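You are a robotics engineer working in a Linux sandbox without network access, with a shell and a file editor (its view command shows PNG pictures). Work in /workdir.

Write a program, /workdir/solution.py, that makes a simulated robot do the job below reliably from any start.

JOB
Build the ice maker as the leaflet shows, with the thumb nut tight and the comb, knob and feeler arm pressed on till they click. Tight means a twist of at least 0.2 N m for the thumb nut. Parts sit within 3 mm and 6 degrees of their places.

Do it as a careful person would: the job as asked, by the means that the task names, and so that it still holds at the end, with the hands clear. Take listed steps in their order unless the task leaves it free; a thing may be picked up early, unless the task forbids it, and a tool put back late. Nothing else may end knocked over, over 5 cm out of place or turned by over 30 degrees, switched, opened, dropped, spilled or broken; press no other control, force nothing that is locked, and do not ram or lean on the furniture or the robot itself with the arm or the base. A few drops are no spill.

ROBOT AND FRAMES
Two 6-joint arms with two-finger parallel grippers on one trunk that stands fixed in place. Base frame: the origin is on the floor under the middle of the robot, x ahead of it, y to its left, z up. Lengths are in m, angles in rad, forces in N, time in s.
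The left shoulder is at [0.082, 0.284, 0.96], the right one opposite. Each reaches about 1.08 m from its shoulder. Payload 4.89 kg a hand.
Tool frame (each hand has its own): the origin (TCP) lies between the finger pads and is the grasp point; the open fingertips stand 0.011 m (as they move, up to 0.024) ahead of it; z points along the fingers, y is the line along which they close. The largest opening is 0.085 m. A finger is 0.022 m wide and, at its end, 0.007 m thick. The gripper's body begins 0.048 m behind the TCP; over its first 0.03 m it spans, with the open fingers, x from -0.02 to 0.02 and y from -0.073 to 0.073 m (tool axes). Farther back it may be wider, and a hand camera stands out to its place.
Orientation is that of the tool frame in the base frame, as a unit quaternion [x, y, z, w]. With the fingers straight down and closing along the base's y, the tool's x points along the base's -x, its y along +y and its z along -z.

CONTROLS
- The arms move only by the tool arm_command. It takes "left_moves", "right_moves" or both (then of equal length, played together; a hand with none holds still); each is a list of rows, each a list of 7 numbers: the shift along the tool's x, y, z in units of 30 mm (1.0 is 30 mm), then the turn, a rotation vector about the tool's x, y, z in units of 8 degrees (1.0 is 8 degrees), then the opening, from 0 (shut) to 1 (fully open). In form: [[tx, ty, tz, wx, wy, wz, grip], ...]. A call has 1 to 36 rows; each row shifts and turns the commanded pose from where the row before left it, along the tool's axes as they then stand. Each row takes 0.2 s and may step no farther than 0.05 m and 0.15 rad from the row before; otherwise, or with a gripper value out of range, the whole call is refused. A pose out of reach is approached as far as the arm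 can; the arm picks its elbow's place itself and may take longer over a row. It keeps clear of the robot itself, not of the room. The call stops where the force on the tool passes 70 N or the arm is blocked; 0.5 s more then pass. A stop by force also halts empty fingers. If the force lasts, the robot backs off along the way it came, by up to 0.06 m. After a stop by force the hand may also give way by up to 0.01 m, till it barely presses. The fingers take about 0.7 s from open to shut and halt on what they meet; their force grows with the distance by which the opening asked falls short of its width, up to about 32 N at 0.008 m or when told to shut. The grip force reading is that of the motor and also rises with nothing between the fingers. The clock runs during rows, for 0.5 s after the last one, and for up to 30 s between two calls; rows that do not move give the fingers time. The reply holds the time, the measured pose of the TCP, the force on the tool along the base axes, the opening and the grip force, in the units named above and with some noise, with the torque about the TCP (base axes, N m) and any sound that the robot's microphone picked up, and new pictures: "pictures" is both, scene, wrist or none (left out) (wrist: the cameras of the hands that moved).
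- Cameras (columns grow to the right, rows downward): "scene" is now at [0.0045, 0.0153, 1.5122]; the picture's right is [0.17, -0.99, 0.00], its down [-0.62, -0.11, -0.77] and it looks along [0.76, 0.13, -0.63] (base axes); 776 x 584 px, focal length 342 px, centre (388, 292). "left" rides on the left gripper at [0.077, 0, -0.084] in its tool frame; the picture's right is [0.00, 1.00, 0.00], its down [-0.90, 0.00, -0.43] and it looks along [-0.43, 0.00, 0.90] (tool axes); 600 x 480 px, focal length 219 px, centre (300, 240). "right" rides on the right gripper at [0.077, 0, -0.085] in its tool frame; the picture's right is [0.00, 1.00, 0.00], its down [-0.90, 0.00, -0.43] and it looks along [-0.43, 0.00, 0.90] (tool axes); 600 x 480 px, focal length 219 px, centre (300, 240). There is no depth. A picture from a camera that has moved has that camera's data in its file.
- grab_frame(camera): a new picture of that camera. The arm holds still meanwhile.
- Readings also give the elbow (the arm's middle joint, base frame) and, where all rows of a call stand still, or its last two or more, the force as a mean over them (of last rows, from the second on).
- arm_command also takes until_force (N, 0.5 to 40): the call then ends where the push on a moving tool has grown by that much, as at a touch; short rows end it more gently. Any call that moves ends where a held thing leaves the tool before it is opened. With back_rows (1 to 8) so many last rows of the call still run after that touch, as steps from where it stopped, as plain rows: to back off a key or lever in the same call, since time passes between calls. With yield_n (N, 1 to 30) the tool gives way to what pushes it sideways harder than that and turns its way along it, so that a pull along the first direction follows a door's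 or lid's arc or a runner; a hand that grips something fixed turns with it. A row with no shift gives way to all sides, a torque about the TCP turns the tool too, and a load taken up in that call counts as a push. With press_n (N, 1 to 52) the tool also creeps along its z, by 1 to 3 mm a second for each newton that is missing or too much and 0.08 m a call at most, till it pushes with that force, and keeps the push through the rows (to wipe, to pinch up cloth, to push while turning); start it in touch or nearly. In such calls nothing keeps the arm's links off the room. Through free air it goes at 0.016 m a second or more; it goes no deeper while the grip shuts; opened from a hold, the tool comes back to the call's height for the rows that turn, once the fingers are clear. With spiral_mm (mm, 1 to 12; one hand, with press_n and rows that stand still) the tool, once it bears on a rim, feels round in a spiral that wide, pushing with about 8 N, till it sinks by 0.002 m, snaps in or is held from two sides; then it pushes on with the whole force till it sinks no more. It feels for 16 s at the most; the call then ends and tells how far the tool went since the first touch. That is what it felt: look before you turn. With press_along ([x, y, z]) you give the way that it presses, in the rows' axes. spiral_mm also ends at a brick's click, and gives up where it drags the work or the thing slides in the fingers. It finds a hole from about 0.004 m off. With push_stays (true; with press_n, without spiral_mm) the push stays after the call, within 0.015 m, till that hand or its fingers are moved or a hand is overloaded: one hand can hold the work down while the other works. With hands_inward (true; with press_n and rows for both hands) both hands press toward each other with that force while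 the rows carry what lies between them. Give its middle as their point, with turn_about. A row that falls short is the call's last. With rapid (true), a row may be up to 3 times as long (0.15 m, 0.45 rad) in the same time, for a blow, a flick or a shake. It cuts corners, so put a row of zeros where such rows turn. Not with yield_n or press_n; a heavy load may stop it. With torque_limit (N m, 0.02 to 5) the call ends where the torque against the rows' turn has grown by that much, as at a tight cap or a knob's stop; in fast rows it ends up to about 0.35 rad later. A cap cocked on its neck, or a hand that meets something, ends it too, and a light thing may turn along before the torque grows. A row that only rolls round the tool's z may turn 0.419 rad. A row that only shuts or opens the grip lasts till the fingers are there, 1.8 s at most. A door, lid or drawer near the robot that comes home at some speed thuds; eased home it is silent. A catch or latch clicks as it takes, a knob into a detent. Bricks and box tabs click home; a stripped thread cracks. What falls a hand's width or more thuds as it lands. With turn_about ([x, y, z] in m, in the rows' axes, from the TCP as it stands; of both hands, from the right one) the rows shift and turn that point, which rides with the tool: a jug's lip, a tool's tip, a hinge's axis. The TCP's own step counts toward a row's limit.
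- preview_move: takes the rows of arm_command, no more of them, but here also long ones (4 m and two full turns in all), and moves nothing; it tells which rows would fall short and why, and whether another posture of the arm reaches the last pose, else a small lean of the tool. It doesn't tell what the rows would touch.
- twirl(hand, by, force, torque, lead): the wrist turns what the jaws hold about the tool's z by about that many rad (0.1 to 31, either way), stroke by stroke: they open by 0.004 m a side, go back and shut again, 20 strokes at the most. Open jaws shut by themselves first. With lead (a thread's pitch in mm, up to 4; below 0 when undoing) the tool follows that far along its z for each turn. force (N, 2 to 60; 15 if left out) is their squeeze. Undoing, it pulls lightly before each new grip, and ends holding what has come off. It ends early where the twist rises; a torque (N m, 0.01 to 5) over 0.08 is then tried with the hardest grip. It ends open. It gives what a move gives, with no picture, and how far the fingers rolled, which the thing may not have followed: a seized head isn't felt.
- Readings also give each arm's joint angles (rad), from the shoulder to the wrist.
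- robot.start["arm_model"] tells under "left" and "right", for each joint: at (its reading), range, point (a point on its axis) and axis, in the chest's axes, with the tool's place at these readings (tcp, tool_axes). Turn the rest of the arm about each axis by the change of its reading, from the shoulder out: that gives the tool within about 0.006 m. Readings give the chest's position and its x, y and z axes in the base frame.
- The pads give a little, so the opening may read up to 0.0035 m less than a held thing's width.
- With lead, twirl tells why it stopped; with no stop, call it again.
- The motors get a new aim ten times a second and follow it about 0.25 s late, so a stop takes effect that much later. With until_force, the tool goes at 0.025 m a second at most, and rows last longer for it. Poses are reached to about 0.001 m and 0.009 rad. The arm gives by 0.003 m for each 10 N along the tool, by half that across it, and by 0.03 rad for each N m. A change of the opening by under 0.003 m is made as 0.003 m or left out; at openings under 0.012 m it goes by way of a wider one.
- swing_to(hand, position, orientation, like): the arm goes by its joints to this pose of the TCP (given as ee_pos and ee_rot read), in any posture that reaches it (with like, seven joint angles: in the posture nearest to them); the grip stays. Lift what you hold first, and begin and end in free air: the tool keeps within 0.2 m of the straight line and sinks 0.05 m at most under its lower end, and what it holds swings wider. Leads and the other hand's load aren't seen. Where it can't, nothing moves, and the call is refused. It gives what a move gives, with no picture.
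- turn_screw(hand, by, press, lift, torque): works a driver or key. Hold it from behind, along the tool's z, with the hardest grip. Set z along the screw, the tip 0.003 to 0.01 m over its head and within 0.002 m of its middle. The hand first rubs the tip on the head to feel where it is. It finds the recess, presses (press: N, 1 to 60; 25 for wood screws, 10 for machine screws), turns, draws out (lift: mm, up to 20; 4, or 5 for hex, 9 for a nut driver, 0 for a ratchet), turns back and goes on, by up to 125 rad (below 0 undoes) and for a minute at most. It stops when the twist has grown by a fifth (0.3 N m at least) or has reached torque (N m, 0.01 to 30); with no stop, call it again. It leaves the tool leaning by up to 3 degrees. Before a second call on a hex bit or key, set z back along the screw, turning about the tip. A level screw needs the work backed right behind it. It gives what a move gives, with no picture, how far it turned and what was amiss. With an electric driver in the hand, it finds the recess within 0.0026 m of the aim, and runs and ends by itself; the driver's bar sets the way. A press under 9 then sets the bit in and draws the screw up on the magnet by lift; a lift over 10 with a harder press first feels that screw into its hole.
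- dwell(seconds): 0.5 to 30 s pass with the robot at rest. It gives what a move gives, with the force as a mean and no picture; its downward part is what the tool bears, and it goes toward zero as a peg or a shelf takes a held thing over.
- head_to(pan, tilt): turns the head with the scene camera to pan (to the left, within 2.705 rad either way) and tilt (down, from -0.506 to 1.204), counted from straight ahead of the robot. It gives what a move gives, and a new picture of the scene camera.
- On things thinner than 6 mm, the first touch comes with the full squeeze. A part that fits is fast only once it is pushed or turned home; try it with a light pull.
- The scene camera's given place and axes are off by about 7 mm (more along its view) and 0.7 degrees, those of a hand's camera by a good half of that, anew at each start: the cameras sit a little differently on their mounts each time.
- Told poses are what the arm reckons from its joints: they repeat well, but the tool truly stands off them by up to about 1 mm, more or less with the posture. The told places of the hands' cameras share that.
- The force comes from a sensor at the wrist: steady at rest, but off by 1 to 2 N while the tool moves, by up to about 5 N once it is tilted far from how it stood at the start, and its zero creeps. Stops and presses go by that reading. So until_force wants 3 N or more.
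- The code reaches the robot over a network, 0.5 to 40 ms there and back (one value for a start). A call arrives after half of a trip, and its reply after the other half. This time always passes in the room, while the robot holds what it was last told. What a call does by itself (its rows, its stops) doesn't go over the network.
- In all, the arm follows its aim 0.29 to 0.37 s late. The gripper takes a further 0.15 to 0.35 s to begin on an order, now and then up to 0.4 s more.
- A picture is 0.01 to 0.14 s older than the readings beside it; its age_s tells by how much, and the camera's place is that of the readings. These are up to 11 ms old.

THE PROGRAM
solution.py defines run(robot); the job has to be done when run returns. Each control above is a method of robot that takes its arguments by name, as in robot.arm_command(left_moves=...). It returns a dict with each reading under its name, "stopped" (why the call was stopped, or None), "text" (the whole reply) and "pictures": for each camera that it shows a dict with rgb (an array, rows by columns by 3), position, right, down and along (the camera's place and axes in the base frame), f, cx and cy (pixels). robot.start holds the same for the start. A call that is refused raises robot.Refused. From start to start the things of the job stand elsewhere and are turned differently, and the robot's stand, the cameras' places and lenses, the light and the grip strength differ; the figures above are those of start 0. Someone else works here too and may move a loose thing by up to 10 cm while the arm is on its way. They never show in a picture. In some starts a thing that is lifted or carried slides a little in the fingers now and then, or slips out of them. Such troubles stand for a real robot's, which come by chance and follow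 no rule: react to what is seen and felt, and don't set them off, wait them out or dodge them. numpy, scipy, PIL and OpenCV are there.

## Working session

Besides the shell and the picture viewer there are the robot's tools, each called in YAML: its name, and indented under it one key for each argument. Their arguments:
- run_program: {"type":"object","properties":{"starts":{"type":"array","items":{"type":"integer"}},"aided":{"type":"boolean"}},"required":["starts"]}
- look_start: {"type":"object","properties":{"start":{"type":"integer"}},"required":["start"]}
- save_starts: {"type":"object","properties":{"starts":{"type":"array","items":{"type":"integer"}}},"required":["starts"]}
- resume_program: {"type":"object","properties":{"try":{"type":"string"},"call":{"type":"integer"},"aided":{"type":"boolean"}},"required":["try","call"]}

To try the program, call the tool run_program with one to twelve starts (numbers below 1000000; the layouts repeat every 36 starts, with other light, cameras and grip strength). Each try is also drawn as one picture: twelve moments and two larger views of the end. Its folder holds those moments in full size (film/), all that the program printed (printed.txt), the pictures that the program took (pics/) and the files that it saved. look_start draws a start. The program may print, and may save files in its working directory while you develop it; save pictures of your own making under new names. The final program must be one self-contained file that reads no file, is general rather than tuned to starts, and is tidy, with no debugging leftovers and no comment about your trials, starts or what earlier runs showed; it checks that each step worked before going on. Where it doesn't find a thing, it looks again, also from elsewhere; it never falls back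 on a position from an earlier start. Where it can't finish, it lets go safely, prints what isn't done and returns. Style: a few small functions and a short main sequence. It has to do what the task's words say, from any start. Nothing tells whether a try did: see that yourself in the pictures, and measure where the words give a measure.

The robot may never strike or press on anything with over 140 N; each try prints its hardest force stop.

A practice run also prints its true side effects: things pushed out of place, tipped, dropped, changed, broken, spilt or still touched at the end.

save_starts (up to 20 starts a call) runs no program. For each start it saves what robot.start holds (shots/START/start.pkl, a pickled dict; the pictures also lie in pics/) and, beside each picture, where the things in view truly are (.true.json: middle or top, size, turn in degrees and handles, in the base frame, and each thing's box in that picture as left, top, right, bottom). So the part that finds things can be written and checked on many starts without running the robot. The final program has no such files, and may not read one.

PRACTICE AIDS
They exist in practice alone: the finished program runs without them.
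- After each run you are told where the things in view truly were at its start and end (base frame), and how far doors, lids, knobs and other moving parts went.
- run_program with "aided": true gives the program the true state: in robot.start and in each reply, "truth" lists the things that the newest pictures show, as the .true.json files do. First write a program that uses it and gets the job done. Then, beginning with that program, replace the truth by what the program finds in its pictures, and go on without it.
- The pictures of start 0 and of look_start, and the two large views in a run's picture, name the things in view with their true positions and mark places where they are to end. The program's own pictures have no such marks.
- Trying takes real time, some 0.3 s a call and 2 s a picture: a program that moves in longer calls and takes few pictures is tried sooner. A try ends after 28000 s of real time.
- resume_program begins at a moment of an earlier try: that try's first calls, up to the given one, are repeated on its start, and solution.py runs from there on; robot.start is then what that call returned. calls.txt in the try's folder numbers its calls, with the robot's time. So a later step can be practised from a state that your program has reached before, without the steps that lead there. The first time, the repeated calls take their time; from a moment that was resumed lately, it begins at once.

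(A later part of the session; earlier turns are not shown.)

```bash
cd /workdir && cat src/a_geometry.py src/b_parts.py
```

```text
"""Builds the ice maker of the leaflet, part by part.

Every part is found by laying a model of its edges on the hand cameras' pictures. It is then
gripped from above, measured again in the fingers, lowered into its place and checked.
Lengths are in mm and angles in degrees; a pose is a 4 x 4 matrix.
"""
from dataclasses import dataclass
from functools import cache, cached_property
from itertools import product

import cv2
import numpy as np
from numpy.linalg import inv, norm
from scipy.spatial import ConvexHull
from scipy.spatial.transform import Rotation

COUNTER = 885.0


class Mishap(Exception):
    """A step did not work out."""


# ---------------------------------------------------------------- poses and solids

def pose(shift=(0, 0, 0), turn=(0, 0, 0)):
    T = np.eye(4)
    T[:3, :3] = Rotation.from_rotvec(turn, degrees=True).as_matrix()
    T[:3, 3] = shift
    return T


def flat(x=0, y=0, z=0, yaw=0):
    return pose((x, y, z), (0, 0, yaw))


def turn_of(T):
    return Rotation.from_matrix(T[:3, :3]).as_rotvec(degrees=True)


def yaw_of(T):
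    return np.degrees(np.arctan2(T[1, 0], T[0, 0]))


def tilt_of(T):
    return np.degrees(np.arccos(np.clip(T[2, 2], -1, 1)))


def carry(T, points):
    return np.asarray(points) @ T[:3, :3].T + T[:3, 3]


def unit(v):
    return v / (norm(v, axis=-1, keepdims=True) + 1e-12)


def oblong(x0, x1, y0, y1, z):
    return np.array([(x0, y0, z), (x1, y0, z), (x1, y1, z), (x0, y1, z)], float)


def circle(x, y, r, z, corners=32):
    a = np.arange(corners) * 2 * np.pi / corners
    return np.c_[x + r * np.cos(a), y + r * np.sin(a), np.full(corners, z)]


def box(x0, x1, y0, y1, z0, z1):
    return oblong(x0, x1, y0, y1, z0), oblong(x0, x1, y0, y1, z1)


def disc(x, y, r, z0, z1):
    return circle(x, y, r, z0), circle(x, y, r, z1)


def slab(x0, x1, outline):
    return tuple(np.array([(x, y, z) for y, z in outline], float) for x in (x0, x1))


class Shape:
    """Convex prisms and level marks on them, with points strung along their edges."""

    def __init__(self, solids, marks=(), blank=None, gap=2.0):
        planes, edges, self.first = [], [], []
        for low, high in solids:
            low2, high2 = np.roll(low, -1, 0), np.roll(high, -1, 0)
            cap = unit(np.cross(low[1] - low[0], low[2] - low[1]))
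            normals = np.vstack([unit(np.cross(low2 - low, high - low)), cap, cap])
            on = np.vstack([low, low[0], high[0]])
            normals *= np.sign(((on - (low + high).mean(0) / 2) * normals).sum(1))[:, None]
            self.first.append(len(planes))
            planes += list(np.c_[normals, (normals * on).sum(1)])
            side = normals[:-2]
            for a, b, other in ((low, low2, normals[-2]), (high, high2, normals[-1]),
                                (low, high, np.roll(side, 1, 0))):
                edges.append(np.stack([a, b, side, other + 0 * side], 1))
        for mark in marks:
            up = 0 * mark + (0, 0, 1)
            edges.append(np.stack([mark, np.roll(mark, -1, 0), up, up], 1))
        self.planes, edges = np.array(planes), np.vstack(edges)
        self.corners = np.vstack([np.vstack(solid) for solid in solids])
        self.middle = (self.corners.min(0) + self.corners.max(0)) / 2

        counts = np.maximum(1, norm(edges[:, 1] - edges[:, 0], axis=1) / gap).round().astype(int)
        a, b, n1, n2 = np.repeat(edges, counts, 0).transpose(1, 0, 2)
        points = a + (b - a) * np.concatenate([(np.arange(n) + 0.5) / n for n in counts])[:, None]
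        bend = (n1 * n2).sum(1)
        beyond = [self.holds(points + 0.4 * way) for way in (n1 + n2, n1 - n2, n2 - n1)]
        keep = (beyond[0] == beyond[1]) & (beyond[0] == beyond[2]) | (bend > 0.85)
        if blank:
            keep &= ~Shape([blank], gap=99).holds(points)
        self.points, self.along = points[keep], unit(b - a)[keep]
        self.faces = n1[keep], n2[keep]
        self.rounded = ((bend > 0.85) & (bend < 0.9999))[keep]

    def holds(self, points, margin=0.0):
        over = points @ self.planes[:, :3].T - self.planes[:, 3]
        return (np.maximum.reduceat(over, self.first, 1) < margin).any(1)

    def hides(self, points, eye):
        rate = (eye - points) @ self.planes[:, :3].T + 1e-12
        cut = (self.planes[:, 3] - 0.15 - points @ self.planes[:, :3].T) / rate
        enter = np.maximum.reduceat(np.where(rate < 0, cut, 0), self.first, 1)
        leave = np.minimum.reduceat(np.where(rate > 0, cut, 1), self.first, 1)
        return (enter < leave).any(1)

    def seen_from(self, eye):
        one, two = (((eye - self.points) * face).sum(1) > 0 for face in self.faces)
        k = np.flatnonzero(np.where(self.rounded, one != two, one | two))
        return k[~self.hides(self.points[k], eye)]


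def clash(one, T1, two, T2, margin):
    """Whether two shapes at these poses come nearer to each other than the margin."""
    for a, b, T in ((one, two, inv(T1) @ T2), (two, one, inv(T2) @ T1)):
        points = carry(T, b.points)
        near = ((points > a.corners.min(0) - margin) & (points < a.corners.max(0) + margin)).all(1)
        if near.any() and a.holds(points[near], margin).any():
            return True
    return False


def tip_length(width):
    """How far the fingertips stand ahead of the TCP; they swing forward as they close."""
    return np.sqrt(57 ** 2 - (width / 2 - 6.3) ** 2) - 33.2


@cache
def hand_shape(width):
    h, tip = width / 2, tip_length(width)
    solids = [box(-21, 21, -45, 45, -80, -47), box(-38, 38, -45, 45, -200, -78)]
    for s in (1, -1):
        solids += [box(-11.2, 11.2, s * h, s * (h + 6.7), tip - 38, tip),
                   box(-8.5, 8.5, s * (h + 6.7), s * (h + 13.5), tip - 38, tip - 5.5),
                   slab(-19, 19, [(s * (h - 1), tip - 37), (s * (h + 15), tip - 36),
                                  (s * (h + 33), tip - 46), (s * 70, -78), (s * 4, -78)])]
    return Shape(solids, gap=3)


# ---------------------------------------------------------------- the kit

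@dataclass(eq=False)
class Part:
    name: str
    shape: Shape
    tints: list                 # (colour, points that show it)
    grips: tuple                # fingertips' x, y, z, the yaw of their closing line, the width held
    place: tuple = (0, 0, 0)    # of its origin, in the mold's frame
    entry: float = 0.0          # how far above its place it is clear of what it goes into
    proud: float = 0.0          # how far above its place it stops before it is pressed or screwed
    play: float = 12.0          # how much wider than the part the fingers open
    period: int = 360           # the turn after which it looks the same; 0 if it is round
    plain: float = 0.45         # the least merit at which it counts as seen


def row(xs, y, z):
    return np.array([(x, y, z) for x in xs], float)


def mold_shape():
    solids = [box(-79, 79, -38, -33.7, 0, 35.5), box(-79, 79, 33, 38, 0, 45.7),
              box(-117.5, -86.5, -19.4, 19.4, 0, 35.7), box(85.3, 146.6, -55.7, 55.7, 0, 25),
              box(85.2, 106.6, -77.7, -55.8, 0, 25), box(93, 99, -70, -64, 25, 36.7),
              box(98.8, 139.2, -18.3, 26.3, 25, 30.7), disc(116, -36, 11.2, 25, 30.7),
              disc(116, 38, 4.8, 25, 63.5), disc(116, 38, 2.4, 63.5, 82.7)]
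    for s in (1, -1):
        solids += [box(s * 79, s * 85, -38, 38, 0, 33.7), box(s * 46.4, s * 63.6, 38, 40.6, 29.7, 65.2)]
        solids += [slab(x, x + 6, [(s * 38, 33.7), (s * 38, 45.7), (s * 6.3, 45.7), (s * 4.4, 43.8),
                                   (s * 4.4, 33.7)]) for x in (-85, 79)]
    marks = [oblong(-114.9, -89.1, -16.8, 16.8, 35.7), oblong(100.6, 137.4, -16.5, 24.5, 30.7),
             circle(116, -36, 8.3, 30.7)]
    return Shape(solids, marks, blank=box(-80, 80, -35, 34, -1, 31))


def rake_shape():
    blade = [(-6, 8.9), (6, 8.9), (6, 19.6), (2.1, 30.8), (-2.1, 30.8), (-6, 19.6)]
    return Shape([box(-78.4, 78.4, -6, 6, 0, 8.9), box(-85, -78.4, -4, 4, 0, 7.8),
                  box(78.4, 85, -4, 4, 0, 7.8), box(85, 98, -3.4, 3.4, 0, 6.7)]
                 + [slab(x - 2.1, x + 2.1, blade) for x in 19.7 * np.arange(-3.5, 4)])


def cup_shape():
    return Shape([box(-15, 15, -19, 19, 17, 45.9), box(-10.9, 10.9, -14.7, 14.7, 0, 17),
                  box(15, 29.1, -8, 8, 28.8, 30.8), box(15, 29.1, -8, -6, 30.8, 38.7),
                  box(15, 29.1, 6, 8, 30.8, 38.7)], [oblong(-12.8, 12.8, -16.8, 16.8, 45.9)])


def comb_shape():
    return Shape([box(-74.8, 74.8, -5.9, 5.9, 8, 16.5), box(-74.8, 74.8, -5.9, -2.8, 0, 8),
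                  box(-74.8, 74.8, 2.8, 5.9, 0, 8)]
                 + [box(x - 4.9, x + 4.9, 5.9, 23.8, 14.4, 16.5) for x in 19.7 * np.arange(-3, 4)])


def thermostat_shape():
    return Shape([disc(0, 0, 7.8, 0, 15)] + [box(x - 0.4, x + 0.4, -3, 3, 15, 23) for x in (-3.9, 3.9)])


def module_shape():
    return Shape([box(-17.8, 17.8, -19.7, 19.7, 0, 35.8), disc(0, -12, 4.1, 35.8, 40.2),
                  disc(0, -12, 3, 40.2, 50.4), box(-26.8, -17.8, -12.4, 4.4, 17.4, 23.5),
                  box(-26.8, -17.8, -12.4, -8.5, 8.3, 17.4), box(-26.8, -17.8, 0.5, 4.4, 8.3, 17.4)],
                 [oblong(-15.1, 15.1, 3.7, 12.1, 35.8)])


def cover_shape():
    return Shape([box(-26.8, 26.8, -51.7, 51.7, 0, 40.3)],
                 [circle(0, 37.8, 3.6, 40.3), circle(3, -8.1, 4.8, 40.3)])


def nut_shape():
    return Shape([disc(0, 0, 12.4, 6.2, 16.4), disc(0, 0, 4.9, 0, 6.2)], [circle(0, 0, 3.2, 16.4)])


def feeler_shape():
    return Shape([box(-7.9, 7.9, -7.9, 7.9, 0, 17.3), box(-105.5, -7.9, -2.8, 2.8, 0.5, 12.1),
                  box(-139.2, -105.5, -7.6, 7.6, 0, 11.7)])


def round_grips(z, width):
    return tuple((0, 0, z, yaw, width) for yaw in range(0, 180, 15))


MOLD = Part("mold", mold_shape(),
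            [("dark", row(range(-70, 71, 28), 0, 25)), ("pale", row((112, 126), -48, 25))],
            ((28, 0, 14, 90, 76), (0, 0, 14, 90, 76), (28, -2, 22, 90, 80)))
RAKE = Part("ejector rake", rake_shape(),
            [("pale", row(range(-60, 61, 20), 0, 8)), ("blue", row((90, 94), 0, 5))],
            tuple((x, 0, 3, 90, 12) for x in (0, 39.4, -39.4)), (0, 0, 34), entry=12, plain=0.3)
CUP = Part("fill cup", cup_shape(), [("pale", oblong(-14, 14, -18, 18, 44))],
           ((0, 0, 23, 90, 38),), (-102, 0, 20), entry=16)
COMB = Part("stripper comb", comb_shape(), [("blue", row(range(-60, 61, 20), 0, 15))],
            ((0, 17.8, 12, 0, 49.5), (0, 9, 3, 90, 29.7), (39.4, 9, 3, 90, 29.7), (-39.4, 9, 3, 90, 29.7)),
            (0, -36, 28.5), entry=8, proud=1.5, play=3)
THERMOSTAT = Part("thermostat", thermostat_shape(), [("red", circle(0, 0, 5, 11, 6))],
                  round_grips(7, 15.7), (116, -36, 26), entry=5, period=180, plain=0.3)
MODULE = Part("drive module", module_shape(),
              [("dark", oblong(-12, 12, -14, -2, 35)), ("pale", row((-13, 13), 8, 35.8))],
              ((0, 0, 25.5, 0, 36), (2, 0, 12, 90, 39.6)), (119, 4, 26), entry=9)
COVER = Part("head cover", cover_shape(),
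             [("pale", oblong(-18, 18, -22, 22, 40)), ("dark", np.array([(0, 37.8, 40), (3, -8.1, 40)]))],
             ((0, 0, 23, 0, 54), (0, 25, 23, 0, 54), (0, -25, 23, 0, 54)), (116, 0, 26), entry=57, play=8)
NUT = Part("thumb nut", nut_shape(), [("gold", circle(0, 0, 8, 15, 6))],
           round_grips(4, 24.7), (116, 38, 66.5), entry=17, proud=6, period=0, plain=0.35)
KNOB = Part("size knob", Shape([disc(0, 0, 11.1, 0, 13.8)]), [("blue", circle(0, 0, 7, 12, 6))],
            round_grips(3.5, 22), (119, -8, 66.5), entry=11, proud=1.5, period=0)
FEELER = Part("feeler arm", feeler_shape(), [("pale", row((0, -115, -130), 0, 11))],
              ((-29, 0, 2.5, 90, 5.6), (-70, 0, 2.5, 90, 5.6)), (96, -67, 26), entry=11, proud=1.5, play=11)
STEPS = (RAKE, CUP, COMB, THERMOSTAT, MODULE, COVER, NUT, KNOB, FEELER)
CLICKING = (COMB, KNOB, FEELER)
```

```bash
cd /workdir && cat src/c_vision.py src/d_search.py
```

```text
# ---------------------------------------------------------------- seeing

MOUNT = pose((76.85, -0.14, -84.6), (0, -25.5, 0)) @ flat(yaw=90)
HAND_OUTLINE = np.array([       # stretches of the open hand's outline, in the tool frame
    (-10.97, 42.74, -24.19, -10.98, 42.77, 5.0), (-5.0, 42.71, 11.16, 6.0, 42.59, 10.91),
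    (10.95, 43.18, 7.66, 10.96, 47.61, 7.84), (11.04, 49.05, 5.99, 11.03, 49.09, 0.02),
    (8.17, 58.11, -30.84, 7.42, 63.29, -32.25), (12.1, 73.6, -42.62, 12.39, 71.57, -56.28),
    (-11.93, 60.46, -53.34, -11.98, 61.91, -42.4), (17.7, 39.07, -55.8, 17.63, 32.29, -63.76),
    (10.43, 6.5, -48.55, 10.63, 12.0, -48.5)]).reshape(-1, 2, 3)
LYING = (30, 30, 0.7, 0.3, 0.3, 30)     # how far a thing on the counter may be off a guess
CELL = 2.0


def sample(image, uv):
    uv = uv.astype(np.float32)
    return cv2.remap(image, uv[..., 0], uv[..., 1], cv2.INTER_CUBIC, borderMode=cv2.BORDER_REPLICATE)


def grain(rgb):
    """Edge direction at each pixel as cosine and sine of its double; near 0 where no edge is."""
    log = cv2.GaussianBlur(np.log(np.maximum(rgb, 0) + 25), (0, 0), 0.7)
    gx, gy = cv2.Sobel(log, -1, 1, 0, scale=1 / 8), cv2.Sobel(log, -1, 0, 1, scale=1 / 8)
    xx, yy, xy = ((a * b).mean(2) for a, b in ((gx, gx), (gy, gy), (gx, gy)))
    return np.dstack([xx - yy, 2 * xy]) / (xx + yy + 0.02 ** 2)[..., None]


def doubled(n):
    return np.stack([n[..., 0] ** 2 - n[..., 1] ** 2, 2 * n[..., 0] * n[..., 1]], -1)


class View:
    """One picture of a hand camera, with the pose that the hand had."""

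    def __init__(self, picture, tcp, mount, width):
        self.rgb = picture["rgb"].astype(np.float32)
        self.f, self.centre = picture["f"], np.array([picture["cx"], picture["cy"]]) - 0.5
        told = np.stack([picture["right"], picture["down"], picture["along"]], 1)
        self.tool = pose(tcp, turn_of(told @ MOUNT[:3, :3].T))
        self.camera = self.tool @ mount
        self.hand = hand_shape(round(width)), self.tool

    def pixel(self, points):
        local = carry(inv(self.camera), points)
        return self.centre + self.f * local[..., :2] / np.maximum(local[..., 2:], 10)

    def shows(self, points, others):
        """Which of these points are in the picture and hidden by none of the other things."""
        seen = (abs(self.pixel(points) - self.centre) < self.centre - 3).all(1)
        for shape, T in others:
            seen &= ~shape.hides(carry(inv(T), points), (inv(T) @ self.camera)[:3, 3])
        return seen

    def across(self, points, along):
        """Pixels of these edge points and the edges' normals there."""
        uv = self.pixel(points)
        return uv, unit(self.pixel(points + 0.1 * along) - uv) @ [[0, -1], [1, 0]]

    def edges_of(self, shape, T, others):
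        k = shape.seen_from((inv(T) @ self.camera)[:3, 3])
        points, along = carry(T, shape.points[k]), shape.along[k] @ T[:3, :3].T
        end_on = abs((unit(points - self.camera[:3, 3]) * along).sum(1)) > 0.96
        keep = self.shows(points, [self.hand, *others]) & ~end_on
        return points[keep], along[keep]

    def nearest_edge(self, uv, n, reach):
        """Distance along n to the likeliest edge within reach (pixels), and its contrast."""
        s = np.arange(-2 * reach - 2, 2 * reach + 2.5) / 2
        line, side = uv[:, None] + s[:, None] * n[:, None], n[:, None] @ [[0, 1], [-1, 0]]
        profile = sum(sample(self.rgb, line + d * side) for d in (-1, 0, 1)) / 3
        slope = norm(profile[:, 2:] - profile[:, :-2], axis=2) / np.sqrt(3)
        a, b, c, s = slope[:, :-2], slope[:, 1:-1], slope[:, 2:], s[2:-2]
        merit = np.where((b > a) & (b >= c), np.sqrt(b) * np.exp(-(s / reach) ** 2), 0)
        best = np.arange(len(uv)), merit.argmax(1)
        a, b, c = a[best], b[best], c[best]
        return s[best[1]] + np.clip((a - c) / (a - 2 * b + c - 1e-6), -1, 1) / 4, b * (merit[best] > 0)

    def pull(self, points, along, about, reach):
        """Normal equations for the shift and turn that bring edge points onto the picture's edges."""
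        uv, n = self.across(points, along)
        off, contrast = self.nearest_edge(uv, n, reach)
        weight = contrast ** 2 / (contrast ** 2 + 64) / (1 + (4 * off / reach) ** 2)
        depth = carry(inv(self.camera), points)[:, 2:]
        push = np.c_[self.f * n, -(n * (uv - self.centre)).sum(1)] / depth @ self.camera[:3, :3].T
        axes = about[:3, :3]
        J = np.c_[push @ axes, np.radians(np.cross(points - about[:3, 3], push)) @ axes]
        return J.T * weight @ J, J.T @ (weight * off)

    @cached_property
    def grain(self):
        return grain(self.rgb)

    @cached_property
    def clear(self):
        """1 at the pixels that the hand does not cover."""
        uv = np.dstack(np.meshgrid(*(np.arange(1.5, n, 4) for n in self.rgb.shape[1::-1])))
        far = carry(self.camera, 300 * np.dstack([(uv - self.centre) / self.f, 1 + 0 * uv[..., 0]]))
        clear = self.shows(far.reshape(-1, 3), [self.hand]).reshape(uv.shape[:2])
        return cv2.resize(cv2.erode(clear.astype(np.float32), None), None, fx=4, fy=4)


def calibrate(picture):
    """The camera's true pose on the hand, from the outline of the open fingers."""
    view = View(picture, (0, 0, 0), MOUNT, 85)
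    view.camera = MOUNT
    start, end = HAND_OUTLINE[:, None, 0], HAND_OUTLINE[:, None, 1]
    points = (start + (end - start) * np.linspace(0.04, 0.96, 14)[:, None]).reshape(-1, 3)
    along = np.repeat(unit(end - start)[:, 0], 14, 0)
    points, along = np.vstack([points, points * (1, -1, 1)]), np.vstack([along, along * (-1, 1, -1)])
    log = cv2.GaussianBlur(np.log(view.rgb.mean(2) + 20), (0, 0), 2)
    slope = np.dstack([cv2.Sobel(log, -1, 1, 0), cv2.Sobel(log, -1, 0, 1)])
    slope /= norm(slope, axis=2, keepdims=True) + 0.4
    shifts = np.mgrid[-9:10, -9:10, -20:21:2].reshape(3, -1).T @ MOUNT[:3, :3].T
    merit = (sample(slope, view.pixel(points - shifts[:, None])) * view.across(points, along)[1]).sum((1, 2))
    about, stiff = pose(MOUNT[:3, 3]), np.diag(1 / np.square((10, 10, 10, 0.6, 0.6, 0.6)))
    move = np.r_[-shifts[merit.argmax()], 0, 0, 0]
    for reach in (5, 4, 3, 3, 2, 2, 1.5, 1.5):
        moved = carry(about @ pose(move[:3], move[3:]) @ inv(about), points)
        uv, n = view.across(moved, along)
        bright, dark = sample(view.rgb, np.stack([uv + reach * n, uv - reach * n])).mean(2)
        keep = (bright > dark + 15) & view.shows(moved, [])
        H, b = view.pull(moved[keep], along[keep], about, reach)
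        move += np.linalg.solve(H + stiff, b - stiff @ move)
    return about @ inv(pose(move[:3], move[3:])) @ inv(about) @ MOUNT


def fit(shape, T, views, spread=LYING, others=(), reaches=(5, 4, 3, 2, 1.5, 1.5), about=None):
    """Moves a shape from pose T, as far as spread allows, till its edges lie on the pictures'."""
    about = pose(carry(T, shape.middle)) if about is None else about
    stiff, move, start = np.diag(1 / np.square(spread)), np.zeros(6), inv(about) @ T
    for i, reach in enumerate(reaches):
        if i % 3 == 0:
            edges = [(view, *view.edges_of(shape, T, others)) for view in views]
            edges = [(v, carry(inv(T), p), d @ T[:3, :3]) for v, p, d in edges if len(p)]
        H, b = stiff, -stiff @ move
        for view, points, along in edges:
            more = view.pull(carry(T, points), along @ T[:3, :3].T, about @ pose(move[:3]), reach)
            H, b = H + more[0], b + more[1]
        move = move + np.linalg.solve(H, b)
        T = about @ pose(move[:3], move[3:]) @ start
    return T


def likeness(shape, T, views, others=()):
    """How well the pictures show the shape's edges at this pose: 0 for not at all, up to 1."""
    votes = []
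    for view in views:
        points, along = view.edges_of(shape, T, others)
        if len(points):
            uv, n = view.across(points, along)
            votes += list((sample(view.grain, uv[None])[0] * doubled(n)).sum(1))
    return sum(votes) / (len(votes) + 5)


def coloured(rgb, colour):
    r, g, b = np.moveaxis(np.log(np.maximum(rgb, 0) + 10), -1, 0)
    light = rgb.max(-1)
    return {"blue": b - r > 0.33, "red": r - g > 0.42, "gold": (g - b > 0.42) & (r - g < 0.42),
            "dark": light < 115,
            "pale": (light > 90) & (abs(r - g) < 0.2) & (abs(g - b) < 0.27)}[colour]


def tint_match(part, T, views, others=()):
    """The share of the part's points that show their colour, for the colour that fits worst."""
    shares = []
    for colour, points in part.tints:
        points, hits = carry(T, points), []
        for view in views:
            rgb = sample(view.rgb, view.pixel(points)[None])[0]
            hits += list(coloured(rgb, colour)[view.shows(points, [view.hand, *others])])
        shares.append(np.mean(hits) if hits else 0.5)
    return min(shares)


class Chart:
    """The pictures laid onto level planes over a patch of the counter, as seen from above."""

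    def __init__(self, views, low, high):
        self.views, self.low, self.layers = views, np.array(low, float), {}
        self.grid = np.dstack(np.meshgrid(*(np.arange(a, b, CELL / 2) for a, b in zip(low, high))))

    def layer(self, z):
        """Edge directions and colours at this height, each as a mean over the views."""
        if z not in self.layers:
            points = np.dstack([self.grid, np.full(self.grid.shape[:2], COUNTER + z)])
            total = weights = 0
            for view in self.views:
                uv = view.pixel(points).astype(np.float32)
                rgb = sample(view.rgb, uv)
                steep = (unit(view.camera[:3, 3] - points[::2, ::2])[..., 2:] ** 4).astype(np.float32)
                weight = cv2.remap(view.clear, uv[::2, ::2], None, cv2.INTER_LINEAR)[..., None] * steep
                edges = cv2.GaussianBlur(grain(rgb), (0, 0), 1.2)
                total, weights = total + weight * np.dstack([edges, rgb])[::2, ::2], weights + weight
            self.layers[z] = total / (weights + 0.01)
        return self.layers[z]

    def guesses(self, part, rest, count=6):
        """The likeliest poses of a part that lies on the counter the way up that rest has."""
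        shape, pad = part.shape, 90
        centred = pose(-carry(rest, shape.middle) * (1, 1, 0)) @ rest
        k = shape.seen_from(carry(inv(centred), (0, 0, 5000)))
        points, along = carry(centred, shape.points[k]), shape.along[k] @ centred[:3, :3].T
        k = np.flatnonzero((abs(along[:, 2]) < 0.5) & (points[:, 2] > 3))
        k = np.random.default_rng(0).permutation(k)[:70]
        points, along = points[k], along[k]
        step = min(15, 190 / norm(points[:, :2], axis=1).max())
        period = part.period if tilt_of(rest) < 1 else 360

        @cache
        def votes(z, what):
            layer = self.layer(z)
            if isinstance(what, str):
                return np.pad(coloured(layer[..., 2:], what).astype(np.float32), pad)
            return np.pad(layer[..., :2] @ -np.float32([np.cos(what), np.sin(what)]), pad)

        found = []
        for yaw in np.arange(0, period + 0.1, step):
            S = flat(yaw=yaw)
            angles = np.round(np.arctan2(*doubled(carry(S, along)).T[::-1]) * 2) / 2
            terms = [(p, a, 1 / len(points)) for p, a in zip(carry(S, points), angles)]
            terms += [(p, colour, 0.3 / len(spots) / len(part.tints))
                      for colour, spots in part.tints for p in carry(S @ centred, spots)]
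            score = np.zeros(self.grid[::2, ::2].shape[:2], np.float32)
            for (x, y, z), what, weight in terms:
                i, j = pad + round(y / CELL), pad + round(x / CELL)
                part_votes = votes(4 * round(z / 4), what)[i:i + score.shape[0], j:j + score.shape[1]]
                cv2.scaleAdd(part_votes, weight, score, score)
            for _ in range(3):
                i, j = np.unravel_index(score.argmax(), score.shape)
                found.append((score[i, j], flat(*self.low + CELL * np.array((j, i)), COUNTER, yaw) @ centred))
                score[max(0, i - 6):i + 7, max(0, j - 6):j + 7] = -1
        poses = []
        for _, T in sorted(found, key=lambda f: -f[0]):
            if all(gap_between(part, T, other) > 14 for other in poses):
                poses.append(T)
            if len(poses) == count:
                break
        return poses


def gap_between(part, T1, T2):
    """How far the part's corners move, at most, from one pose to the other."""
    corners = part.shape.corners if part.period == 360 else row((0,), 0, 0) + [(0, 0, 0), (0, 0, 15)]
    return norm(carry(T1, corners) - carry(T2, corners), axis=1).max()


def nearest_views(views, T, count=3):
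    good = [v for v in views if v.shows(T[None, :3, 3], [v.hand])[0]]
    return sorted(good, key=lambda v: norm(v.camera[:3, 3] - T[:3, 3]))[:count]


def detect(part, chart, rests=(np.eye(4),)):
    """The part's pose with the merit of that finding."""
    best = 0, None
    for rest in rests:
        for T in chart.guesses(part, rest):
            views = nearest_views(chart.views, T @ pose(part.shape.middle))
            T = fit(part.shape, T, views, reaches=(4, 3, 2, 1.5))
            merit = likeness(part.shape, T, views) * (0.2 + 0.8 * tint_match(part, T, views))
            best = max(best, (merit, T), key=lambda found: found[0])
    return best
```

```bash
cd /workdir && cat src/e_arm.py src/f_plan.py
```

```text
# ---------------------------------------------------------------- the arms

DOWN = pose(turn=(0, 180, 0))
HIGH = COUNTER + 100        # whatever travels passes above this


def leaned(T, lean):
    """The pose turned about its own origin by a rotation vector in the base's axes."""
    return pose(T[:3, 3], lean) @ pose(turn=turn_of(T))


def raised(T, by):
    return pose((0, 0, by)) @ T


class Arm:
    def __init__(self, robot, side):
        self.robot, self.side = robot, side
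        self.sign = 1 if side == "left" else -1
        self.shoulder = np.array([60, 420 * self.sign, 960])
        self.mount = calibrate(robot.start["pictures"][side])
        self.opening, self.clicked = 85.0, False
        self.note(robot.start)

    def note(self, reply):
        turn = Rotation.from_quat(reply[self.side + "_ee_rot"]).as_rotvec(degrees=True)
        self.tool = pose(1000 * np.array(reply[self.side + "_ee_pos"]), turn)
        self.width = 1000 * reply[self.side + "_width"]
        self.force = np.array(reply[self.side + "_ft_force"])
        self.clicked |= any(sound in str(reply.get("heard")) for sound in ("snap", "click"))
        return reply

    def posture(self, T):
        """Spare reach at this tool pose, and the heading of the plane in which the arm bends."""
        wrist = T[:3, 3] - 242 * T[:3, 2] - self.shoulder
        heading = np.arctan2(wrist[1], wrist[0]) + self.sign * np.arcsin(134 / norm(wrist[:2]))
        ahead = np.array([np.cos(heading), np.sin(heading), 0])
        end = wrist - 100 * unit(np.cross(T[:3, 2], np.cross((0, 0, 1), ahead)))
        return 817 - np.hypot(end @ ahead, end[2]), np.degrees(heading)

    def angles(self, T):
        """The tool's lean about the base's x and y, and its yaw as the wrist has to wind it."""
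        lean = unit(np.cross((0, 0, -1), T[:3, 2])) * tilt_of(T @ DOWN)
        heading = self.posture(T)[1]
        yaw = yaw_of(leaned(T, -lean) @ DOWN)
        return np.r_[lean[:2], heading + (yaw - heading + 180) % 360 - 180]

    def reaches(self, T, spare=6):
        left, heading = self.posture(T)
        return left > spare and abs(self.angles(T)[2] - heading) < 160

    def stretched(self, T):
        """The pose, leaned outward as far as is needed to reach it."""
        outward = unit(np.cross(T[:3, 3] - self.shoulder, (0, 0, 1)))
        for _ in range(20):
            if self.posture(T)[0] > 8:
                break
            T = leaned(T, 2 * outward)
        return T

    def command(self, rows, **options):
        rows = [[*map(float, r), self.opening / 85] for r in rows]
        for i in range(0, len(rows), 36):
            reply = self.note(self.robot.arm_command(**{self.side + "_moves": rows[i:i + 36]}, **options))
            if reply["stopped"]:
                break
        return reply

    def move(self, *way, step=40.0, **options):
        """Goes in straight lines through these poses; tells whether it was stopped."""
        rows, T = [], self.tool
        for goal in way:
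            ends = [np.r_[P[:3, 3], self.angles(P)] for P in (T, goal)]
            change = ends[1] - ends[0]
            count = int(max(norm(change[:3]) / step, norm(change[3:]) / 7)) + 1
            for x in np.linspace(*ends, count + 1)[1:]:
                after = pose(x[:3], (*x[3:5], 0)) @ flat(yaw=x[5]) @ DOWN
                rows.append(np.r_[(inv(T) @ after)[:3, 3] / 30, turn_of(inv(T) @ after) / 8])
                T = after
        return self.command(rows, **options)["stopped"]

    def go(self, *way, **options):
        """Moves through what should be free air."""
        stopped = self.move(*way, **options)
        if stopped or norm(self.tool[:3, 3] - way[-1][:3, 3]) > 20:
            raise Mishap(f"the {self.side} arm did not get through ({stopped})")

    def settle(self, goal, held=np.eye(4)):
        """Corrects till the joints, which stick a little, have the tool or its load at the goal."""
        self.go(goal @ inv(held), step=15)
        for _ in range(6):
            miss = inv(goal) @ self.tool @ held
            if norm(miss[:2, 3]) < 0.45 and abs(miss[2, 3]) < 1.2 and abs(turn_of(miss)).max() < 0.45:
                break
            self.go(self.tool @ held @ pose(-0.7 * miss[:3, 3], -0.7 * turn_of(miss)) @ inv(held))

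    def set_opening(self, width):
        self.opening = min(85.0, width)
        self.command(np.zeros((1, 6)))

    def look(self):
        picture = self.command(np.zeros((1, 6)), pictures="wrist")["pictures"][self.side]
        return View(picture, self.tool[:3, 3], self.mount, self.width)


# ---------------------------------------------------------------- choosing grips and places

LEANS = (0, 10, -10, 20, -20, 30, -30)


@dataclass
class Hold:
    """One way for one arm to hold a part."""
    arm: Arm
    tool: np.ndarray    # in the part's frame
    width: float
    opening: float
    cost: float


def backed(T, by):
    return T @ pose((0, 0, -by))


def twins(part, T):
    """The poses in which the part looks the same as at T."""
    return [T @ flat(yaw=yaw) for yaw in range(0, 360, part.period or 30)]


def nearest_twin(part, T, like):
    yaw = yaw_of(inv(T) @ like)
    return T @ flat(yaw=part.period * round(yaw / part.period) if part.period else yaw)


def holds_of(part, arms, leans=(0,)):
    for arm, (rank, (x, y, z, yaw, width)), flip, lean in product(
            arms, enumerate(part.grips), (0, 180), leans):
        tips = flat(x, y, z + 9 * abs(np.sin(np.radians(lean))), yaw + flip + 90)
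        tool = backed(tips @ DOWN @ pose(turn=(0, lean, 0)), tip_length(width))
        cost = 8 * abs(lean) + 150 * (part.period == 360 and rank > 0)
        yield Hold(arm, tool, width, min(85, width + part.play), cost)


def in_reach(hold, T, rise=25):
    return all(hold.arm.reaches(backed(T @ hold.tool, by)) for by in (0, rise))


def strain(hold, T):
    """Grows as the hand turns its camera away from the robot and as the arm reaches out."""
    tool = T @ hold.tool
    return abs(hold.arm.angles(tool)[2]) + max(0, 60 - hold.arm.posture(tool)[0])


def has_room(hold, T, things, margin=3):
    hand = hand_shape(round(hold.opening))
    return not any(clash(hand, T @ hold.tool, shape, S, margin) for shape, S in things)


def between(T1, T2, count=5):
    move = inv(T1) @ T2
    return [T1 @ pose(s * move[:3, 3], s * turn_of(move)) for s in np.linspace(0, 1, count)]


class Layout:
    """Where the things are, and what follows from that for the arms."""

    def __init__(self, arms):
        self.arms = arms
        self.where = {}     # poses of the mold and of the loose parts
        self.built = {}     # poses of the parts that are in, in the mold's frame
        self.area = None    # outline of the patch of counter on which the kit was laid out

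    def things(self, *but):
        poses = self.where | {part: self.where[MOLD] @ T for part, T in self.built.items()}
        return [(part.shape, T) for part, T in poses.items() if part not in but]

    def mark_area(self):
        corners = np.vstack([carry(T, shape.corners) for shape, T in self.things()])
        self.area = ConvexHull(corners[:, :2])

    def on_area(self, part, T):
        sides = self.area.equations
        return (carry(T, part.shape.corners)[:, :2] @ sides[:, :2].T + sides[:, 2]).max() < 6

    def can_take(self, hold, part, T):
        """Whether the hand gets there, with its camera clear of what stands behind the kit."""
        return (in_reach(hold, T) and (T @ hold.tool @ MOUNT)[0, 3] < self.area.max_bound[0] + 25
                and has_room(hold, T, self.things(part)))

    def takes(self, part, leans=(0,)):
        T = self.where[part]
        holds = [hold for hold in holds_of(part, self.arms, leans) if in_reach(hold, T)]
        holds.sort(key=lambda hold: hold.cost + strain(hold, T))
        return [hold for hold in holds if self.can_take(hold, part, T)]

    def puts(self, part, holds):
        """The holds with which the part goes into its place, each with the seat that suits it best."""
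        M, found = self.where[MOLD], []
        for hold in holds:
            seats = [seat for seat in twins(part, pose(part.place))
                     if in_reach(hold, M @ seat, part.entry + 6)]
            seat = min(seats, key=lambda seat: strain(hold, M @ seat), default=None)
            if seats and has_room(hold, M @ seat, self.things(part), 0.2):
                found.append((hold, seat))
        return found

    def direct_way(self, part):
        def cost(way):
            return way[0].cost + strain(way[0], self.where[part]) + strain(way[0], self.where[MOLD] @ way[1])
        return min(self.puts(part, self.takes(part)), key=cost, default=None)

    def free_spots(self, part, avoid=()):
        """Upright poses of the part with room all round, the nearest first."""
        T, centred = self.where[part], pose(-part.shape.middle * (1, 1, 0))
        grid = np.mgrid[500:1000:20, -660:660:20].reshape(2, -1).T
        for xy in grid[np.argsort(norm(grid - carry(T, part.shape.middle)[:2], axis=1))]:
            for turn in sorted(range(-180, 180, 30), key=abs):
                S = flat(*xy, COUNTER, yaw_of(T) + turn) @ centred
                if self.on_area(part, S) and not any(clash(part.shape, S, shape, other, 20)
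                                                     for shape, other in [*self.things(part), *avoid]):
                    yield S

    def relay(self, part, avoid=None):
        """A hold and a spot to set the part down at: out of the way, or else handy for putting in."""
        takes = self.takes(part, LEANS)
        puts = [hold for hold, _ in self.puts(part, holds_of(part, self.arms))]
        for S in self.free_spots(part, avoid or ()) if takes and (puts or avoid) else ():
            if avoid or any(in_reach(hold, S, 50) and self.can_take(hold, part, S) for hold in puts):
                for hold in takes:
                    if self.can_take(hold, part, S):
                        return hold, S
        raise Mishap(f"there is no way to bring the {part.name} to hand")

    def arms_for(self, part, M):
        over = M @ flat(*part.place) @ flat(*part.grips[0][:2], part.grips[0][2] + part.entry + 30) @ DOWN
        return [arm for arm in self.arms if arm.posture(over)[0] > 12]

    def in_the_way(self, M):
        path = between(self.where[MOLD], M)[1:]
        return [part for part, T in self.where.items() if part is not MOLD
                and any(clash(MOLD.shape, P, part.shape, T, 10) for P in path)]

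    def mold_spot(self):
        """The handiest pose of the mold in which an upright hand reaches all its empty places."""
        M, todo = self.where[MOLD], [part for part in STEPS if part not in self.built]
        if all(self.arms_for(part, M) for part in todo):
            return None
        takers = {part: {hold.arm for hold in self.takes(part)} for part in todo if part in self.where}
        spots = []
        for x, y in product(range(-160, 1, 10), range(-100, 101, 10)):
            S = pose((x, y, 0)) @ M
            arms = {part: set(self.arms_for(part, S)) for part in todo}
            if all(arms.values()) and self.on_area(MOLD, pose((20, 0, 0)) @ S):
                spots.append((np.hypot(x, y) + 15 * sum(not arms[p] & takers[p] for p in takers), S))
        if not spots:
            raise Mishap("there is no room to draw the mold nearer")
        spots.sort(key=lambda spot: spot[0])
        return min(spots[:60], key=lambda spot: spot[0] + 25 * len(self.in_the_way(spot[1])))[1]
```

```bash
cd /workdir && cat src/g_bench.py src/hooks.py x2.py dev.py dry.py
```

```text
# ---------------------------------------------------------------- the work

HELD = (2, 0.2, 2, 0.4, 3, 0.4)     # how far a part may have slid in the fingers, in the tool's axes


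class Bench:
    def __init__(self, robot):
        self.robot = robot
        self.arms = [Arm(robot, side) for side in ("left", "right")]
        self.where = {}     # poses of the mold and the loose parts
        self.built = {}     # poses of the parts that are in, in the mold's frame

    def things(self, *but):
        poses = self.where | {part: self.where[MOLD] @ T for part, T in self.built.items()}
        return [(part.shape, T) for part, T in poses.items() if part not in but]

    def goal_of(self, part):
        return self.where[MOLD] @ pose(part.place)

    def rise(self, arm, hang=24):
        top = backed(arm.tool, max(0, HIGH + hang - arm.tool[2, 3]))
        return [backed(arm.tool, min(25, top[2, 3] - arm.tool[2, 3])), arm.stretched(top)]

    def travel(self, arm, goal, hang=24):
        """Brings the hand over the goal; hang is how far it or its load reaches below the TCP."""
        for other in self.arms:
            aside = flat(520, 480 * other.sign, 1080) @ DOWN
            if other is not arm and other.tool[1, 3] * other.sign < 460:
                other.go(*self.rise(other), aside)
        arm.go(*self.rise(arm, hang), arm.stretched(backed(goal, max(0, HIGH + hang - goal[2, 3]))))

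    def survey(self):
        views = []
        for arm in self.arms:
            for x, y in ((820, 400), (760, 270), (830, 130)):
                self.travel(arm, flat(x, y * arm.sign, 1075) @ DOWN)
                views.append(arm.look())
        chart = Chart(views, (540, -660), (1060, 680))
        for part in (MOLD, *STEPS):
            merit, self.where[part] = detect(part, chart)
            log(part.name, round(merit, 2), show(self.where[part]))

    def plan(self, part):
        T = self.where[part]
        ways = [(hold.cost + strain(hold, T) + strain(hold, goal), hold, goal)
                for hold in holds_of(part, self.arms) if in_reach(hold, T)
                for goal in twins(part, self.goal_of(part)) if in_reach(hold, goal, part.entry + 5)]
        for _, hold, goal in sorted(ways, key=lambda way: way[0]):
            if has_room(hold, T, self.things(part), 2) and has_room(hold, goal, self.things(part), 0):
                return hold, goal

    def pick(self, part, hold):
        arm, T = hold.arm, self.where[part]
        self.travel(arm, T @ hold.tool)
        views = [arm.look()]
        merit, found = detect(part, Chart(views, T[:2, 3] - 170, T[:2, 3] + 170))
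        log('local', merit, show(inv(T) @ found))
        T = nearest_twin(part, found, T)
        clear = (carry(T, part.shape.corners)[:, 2].max() + 6
                 - carry(T @ hold.tool, (0, 0, tip_length(hold.width)))[2])
        arm.opening = hold.opening
        arm.go(backed(T @ hold.tool, clear))
        views.append(arm.look())
        T = nearest_twin(part, fit(part.shape, T, views, others=self.things(part)), T)
        log('close', likeness(part.shape, T, views[1:]), show(inv(self.where[part]) @ T), show(T))
        self.where[part] = T
        T = flat(*T[:3, 3], yaw_of(T))
        arm.settle(backed(T @ hold.tool, clear))
        arm.move(T @ hold.tool, step=3, until_force=5)
        arm.set_opening(0)
        log('width', arm.width, hold.width)
        held = inv(arm.tool) @ T
        return held

    def measure(self, arm, part, held):
        view = arm.look()
        T = fit(part.shape, view.tool @ held, [view], HELD, about=backed(view.tool, -20),
                reaches=(6, 4, 3, 2, 1.5, 1.5))
        others = self.things(MOLD, part) + [(part.shape, T)]
        M = fit(MOLD.shape, self.where[MOLD], [view], others=others)
        log('held', round(likeness(part.shape, T, [view]), 2), show(inv(view.tool @ held) @ T), 'mold',
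            round(likeness(MOLD.shape, M, [view], others), 2), show(inv(self.where[MOLD]) @ M), show(M))
        self.where[MOLD] = M
        return inv(view.tool) @ T

    def insert(self, part, hold, goal, held):
        arm, seat = hold.arm, inv(self.where[MOLD]) @ goal
        self.travel(arm, goal @ hold.tool, hang=carry(held, part.shape.corners)[:, 2].max())
        held = self.measure(arm, part, held)
        arm.go(raised(self.where[MOLD] @ seat, part.entry + 5) @ inv(held))
        held = self.measure(arm, part, held)
        goal = self.where[MOLD] @ seat
        arm.settle(raised(goal, part.entry + 3) @ inv(held))
        arm.move(raised(goal, -3) @ inv(held), step=1.5, until_force=6)
        log('seat', show(inv(goal) @ arm.tool @ held))
        return goal, held

    def let_go(self, part, hold):
        arm = hold.arm
        arm.set_opening(hold.opening)
        arm.go(*self.rise(arm), step=15)
        arm.set_opening(85)
        view = arm.look()
        goal = self.goal_of(part)
        T = fit(part.shape, nearest_twin(part, goal, arm.tool @ inv(hold.tool)), [view], (3, 3, 5, 5, 5, 5), self.things(part))
        M = fit(MOLD.shape, self.where[MOLD], [view], others=self.things(MOLD, part) + [(part.shape, T)])
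        log('placed', part.name, likeness(part.shape, T, [view], self.things(part)), show(inv(M) @ T))
        self.where[MOLD] = M
        self.built[part] = pose(part.place)
        del self.where[part]


# ======================================================================= DEV HOOKS
import pickle, time, sys
np.set_printoptions(suppress=True, linewidth=220, precision=2)
LOGF = open('log.txt', 'w'); NV = [0]; NCALL = [0]
def log(*a): print(*a, file=LOGF, flush=True)
KNOWN = ('stopped', 'text', 'time', 'pictures', 'truth', 'arm_model')
_note = Arm.note
def note(self, r):
    _note(self, r); NCALL[0] += 1
    extra = {k: v for k, v in r.items() if k not in KNOWN and not k.startswith(('left', 'right', 'chest', 'head'))}
    head = r['text'].split('time:')[0].strip()
    log('   ', self.side[0], r['time'], self.tool[:3, 3].round(1), self.angles(self.tool).round(1), 'w%.1f/%.0f' % (self.width, r[self.side + '_grasp_force']), 'F', self.force, 'T', r[self.side + '_torque'], (r["stopped"] or "")[:60], {k: v for k, v in extra.items() if not k.startswith("stopped")} or "", head)
    return r
Arm.note = note
_vinit = View.__init__
def vinit(self, picture, tcp, mount, width):
    _vinit(self, picture, tcp, mount, width); self.n = NV[0]; NV[0] += 1
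    p = dict(picture); p['rgb'] = cv2.imencode('.png', p['rgb'])[1]
    with open('views%d.pkl' % (self.n // 60), 'ab') as f: pickle.dump((p, np.array(tcp), mount, width), f)
    log('  view', self.n)
View.__init__ = vinit
def show(T): return np.r_[T[:3, 3], turn_of(T)].round(2)
def run(robot):
    b = Bench(robot); b.survey()
    for part in STEPS:
        log('=====', part.name, NCALL[0] - 2)
        plan = b.plan(part)
        if not plan: log('no plan'); continue
        hold, goal = plan; arm = hold.arm
        held = b.pick(part, hold)
        goal, held = b.insert(part, hold, goal, held)
        if part.button:
            for f in (10, 20, 30):
                arm.command(np.zeros((8, 6)), press_n=f); log('press', f, show(inv(goal) @ arm.tool @ held), arm.clicked)
                if arm.clicked: break
            arm.clicked = False
        if part is NUT:
            for i in range(4):
                r = arm.note(robot.twirl(hand=arm.side, by=25, lead=1.0, torque=0.3)); log(r['text'].split('left_ee')[0], r['text'].split('head pan')[1], show(inv(goal) @ arm.tool @ held))
                if r['stopped']: break
        b.let_go(part, hold)
import sol as S, pickle, cv2, numpy as np, glob, time
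from sol import *
from sheet import tile,gam
np.set_printoptions(suppress=True,linewidth=200,precision=2)
LAY=pickle.load(open('/workdir/layouts.pkl','rb'))
NAMES={'mold':('ice mold',(-13.3,10.6)),'ejector rake':('ejector rake',(-6.5,0)),'fill cup':('fill cup',(-7,0)),'stripper comb':('stripper comb',(0,-9)),'thermostat':('mold thermostat',(0,0)),'drive module':('drive module',(4.5,0)),'head cover':('head cover',(0,0)),'thumb nut':('thumb nut',(0,0)),'size knob':('size knob',(0,0)),'feeler arm':('feeler arm',(66,0))}
def truth(start):
    L=LAY[start%36]; out={}
    for p in (MOLD,)+STEPS:
        n,o=NAMES[p.name]; t=L['things'].get(n) if p is not MOLD else dict(centre=L['mold'],yaw=-90)
        if t: out[p]=flat(t['centre'][0]*1e3,t['centre'][1]*1e3,885,t['yaw'])@flat(*o)
    return out
def ov(start):
    P=pickle.load(open(f'/workdir/data/ov/{start}.pkl','rb')); V=[]; M={}
    for i,p in enumerate(P):
        p['rgb']=cv2.imdecode(p['rgb'],1)
        if i%5==0: M[p['side']]=calibrate(p)
        else: V.append(View(p,p['tcp']*1e3,M[p['side']],85))
    return V,M
STARTS=[37, 39, 41, 42, 48, 51, 56, 60, 63, 65, 67, 70]
def overlay(v,items,size=500,half=None,others=(),centre=None):
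    E=[v.across(*e) for e in (v.edges_of(s,T,[o for o in list(items)+list(others) if o[0] is not s]) for s,T in items) if len(e[0])]
    if not E: return np.zeros((size,size,3),np.uint8)
    uv=np.vstack([e[0] for e in E]); n=np.vstack([e[1] for e in E]); u0=E[0][0]
    c=(u0.min(0)+u0.max(0))/2 if centre is None else v.pixel(np.array(centre)); h=half or np.ptp(u0,axis=0).max()/2+10; s=size/2/h
    im=gam(cv2.warpAffine(v.rgb.astype(np.uint8)[...,::-1],np.array([[s,0,size/2-s*c[0]],[0,s,size/2-s*c[1]]]),(size,size),flags=cv2.INTER_CUBIC))
    off,g=v.nearest_edge(uv,n,1.5)
    for q,o,gg in zip((uv-c)*s+size/2,off,g): cv2.circle(im,tuple((q*16).round().astype(int).tolist()),14,(0,255,0) if abs(o)<.6 and gg>3 else (0,0,255),-1,cv2.LINE_AA,4)
    return im[::-1,::-1].copy()
def err(A,B):
    D=inv(A)@B; return np.r_[D[:3,3],turn_of(D)]
def views(run):
    V=[]
    for fn in sorted(glob.glob(f'/workdir/runs/{run}/views*.pkl')):
        f=open(fn,'rb')
        while True:
            try: p,tcp,m,w=pickle.load(f)
            except EOFError: break
            p['rgb']=cv2.imdecode(p['rgb'],1); V.append(View(p,tcp,m,w))
    return V
from dev import *
import sys
class R: start=pickle.load(open('shots/0/start.pkl','rb'))
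arms=[Arm(R,s) for s in ('left','right')]
for s in map(int,sys.argv[1:]) if sys.argv[1:] else range(36):
    t0=time.time(); L=Layout(arms); L.where=truth(s); out=[]
    miss=[p.name for p in STEPS if p not in L.where]; L.mark_area()
    try:
        M=L.mold_spot()
        if M is not None:
            out.append('pull%s'%(M-L.where[MOLD])[:2,3].round())
            for p in L.in_the_way(M):
                h,S_=L.relay(p,[(MOLD.shape,P) for P in between(L.where[MOLD],M)]); out.append('clear:'+p.name.split()[-1]); L.where[p]=S_
            h=[h for h in L.takes(MOLD,LEANS) if L.can_take(h,MOLD,M)][0]; out.append('%s%d'%(h.arm.side[0],h.cost)); L.where[MOLD]=M
        for p in STEPS:
            if p not in L.where: continue
            w=L.direct_way(p)
            if not w:
                h,S_=L.relay(p); out.append('relay:%s(%s%d,%d)'%(p.name.split()[-1],h.arm.side[0],h.cost,norm((S_-L.where[p])[:2,3]))); L.where[p]=S_; w=L.direct_way(p)
            if w[0].cost: out.append('alt:'+p.name.split()[-1])
            L.built[p]=w[1]; del L.where[p]
    except (Mishap,IndexError) as e: out.append('FAIL %r'%e)
    print(s,*out,miss or '','%.0fs'%(time.time()-t0),flush=True)
```

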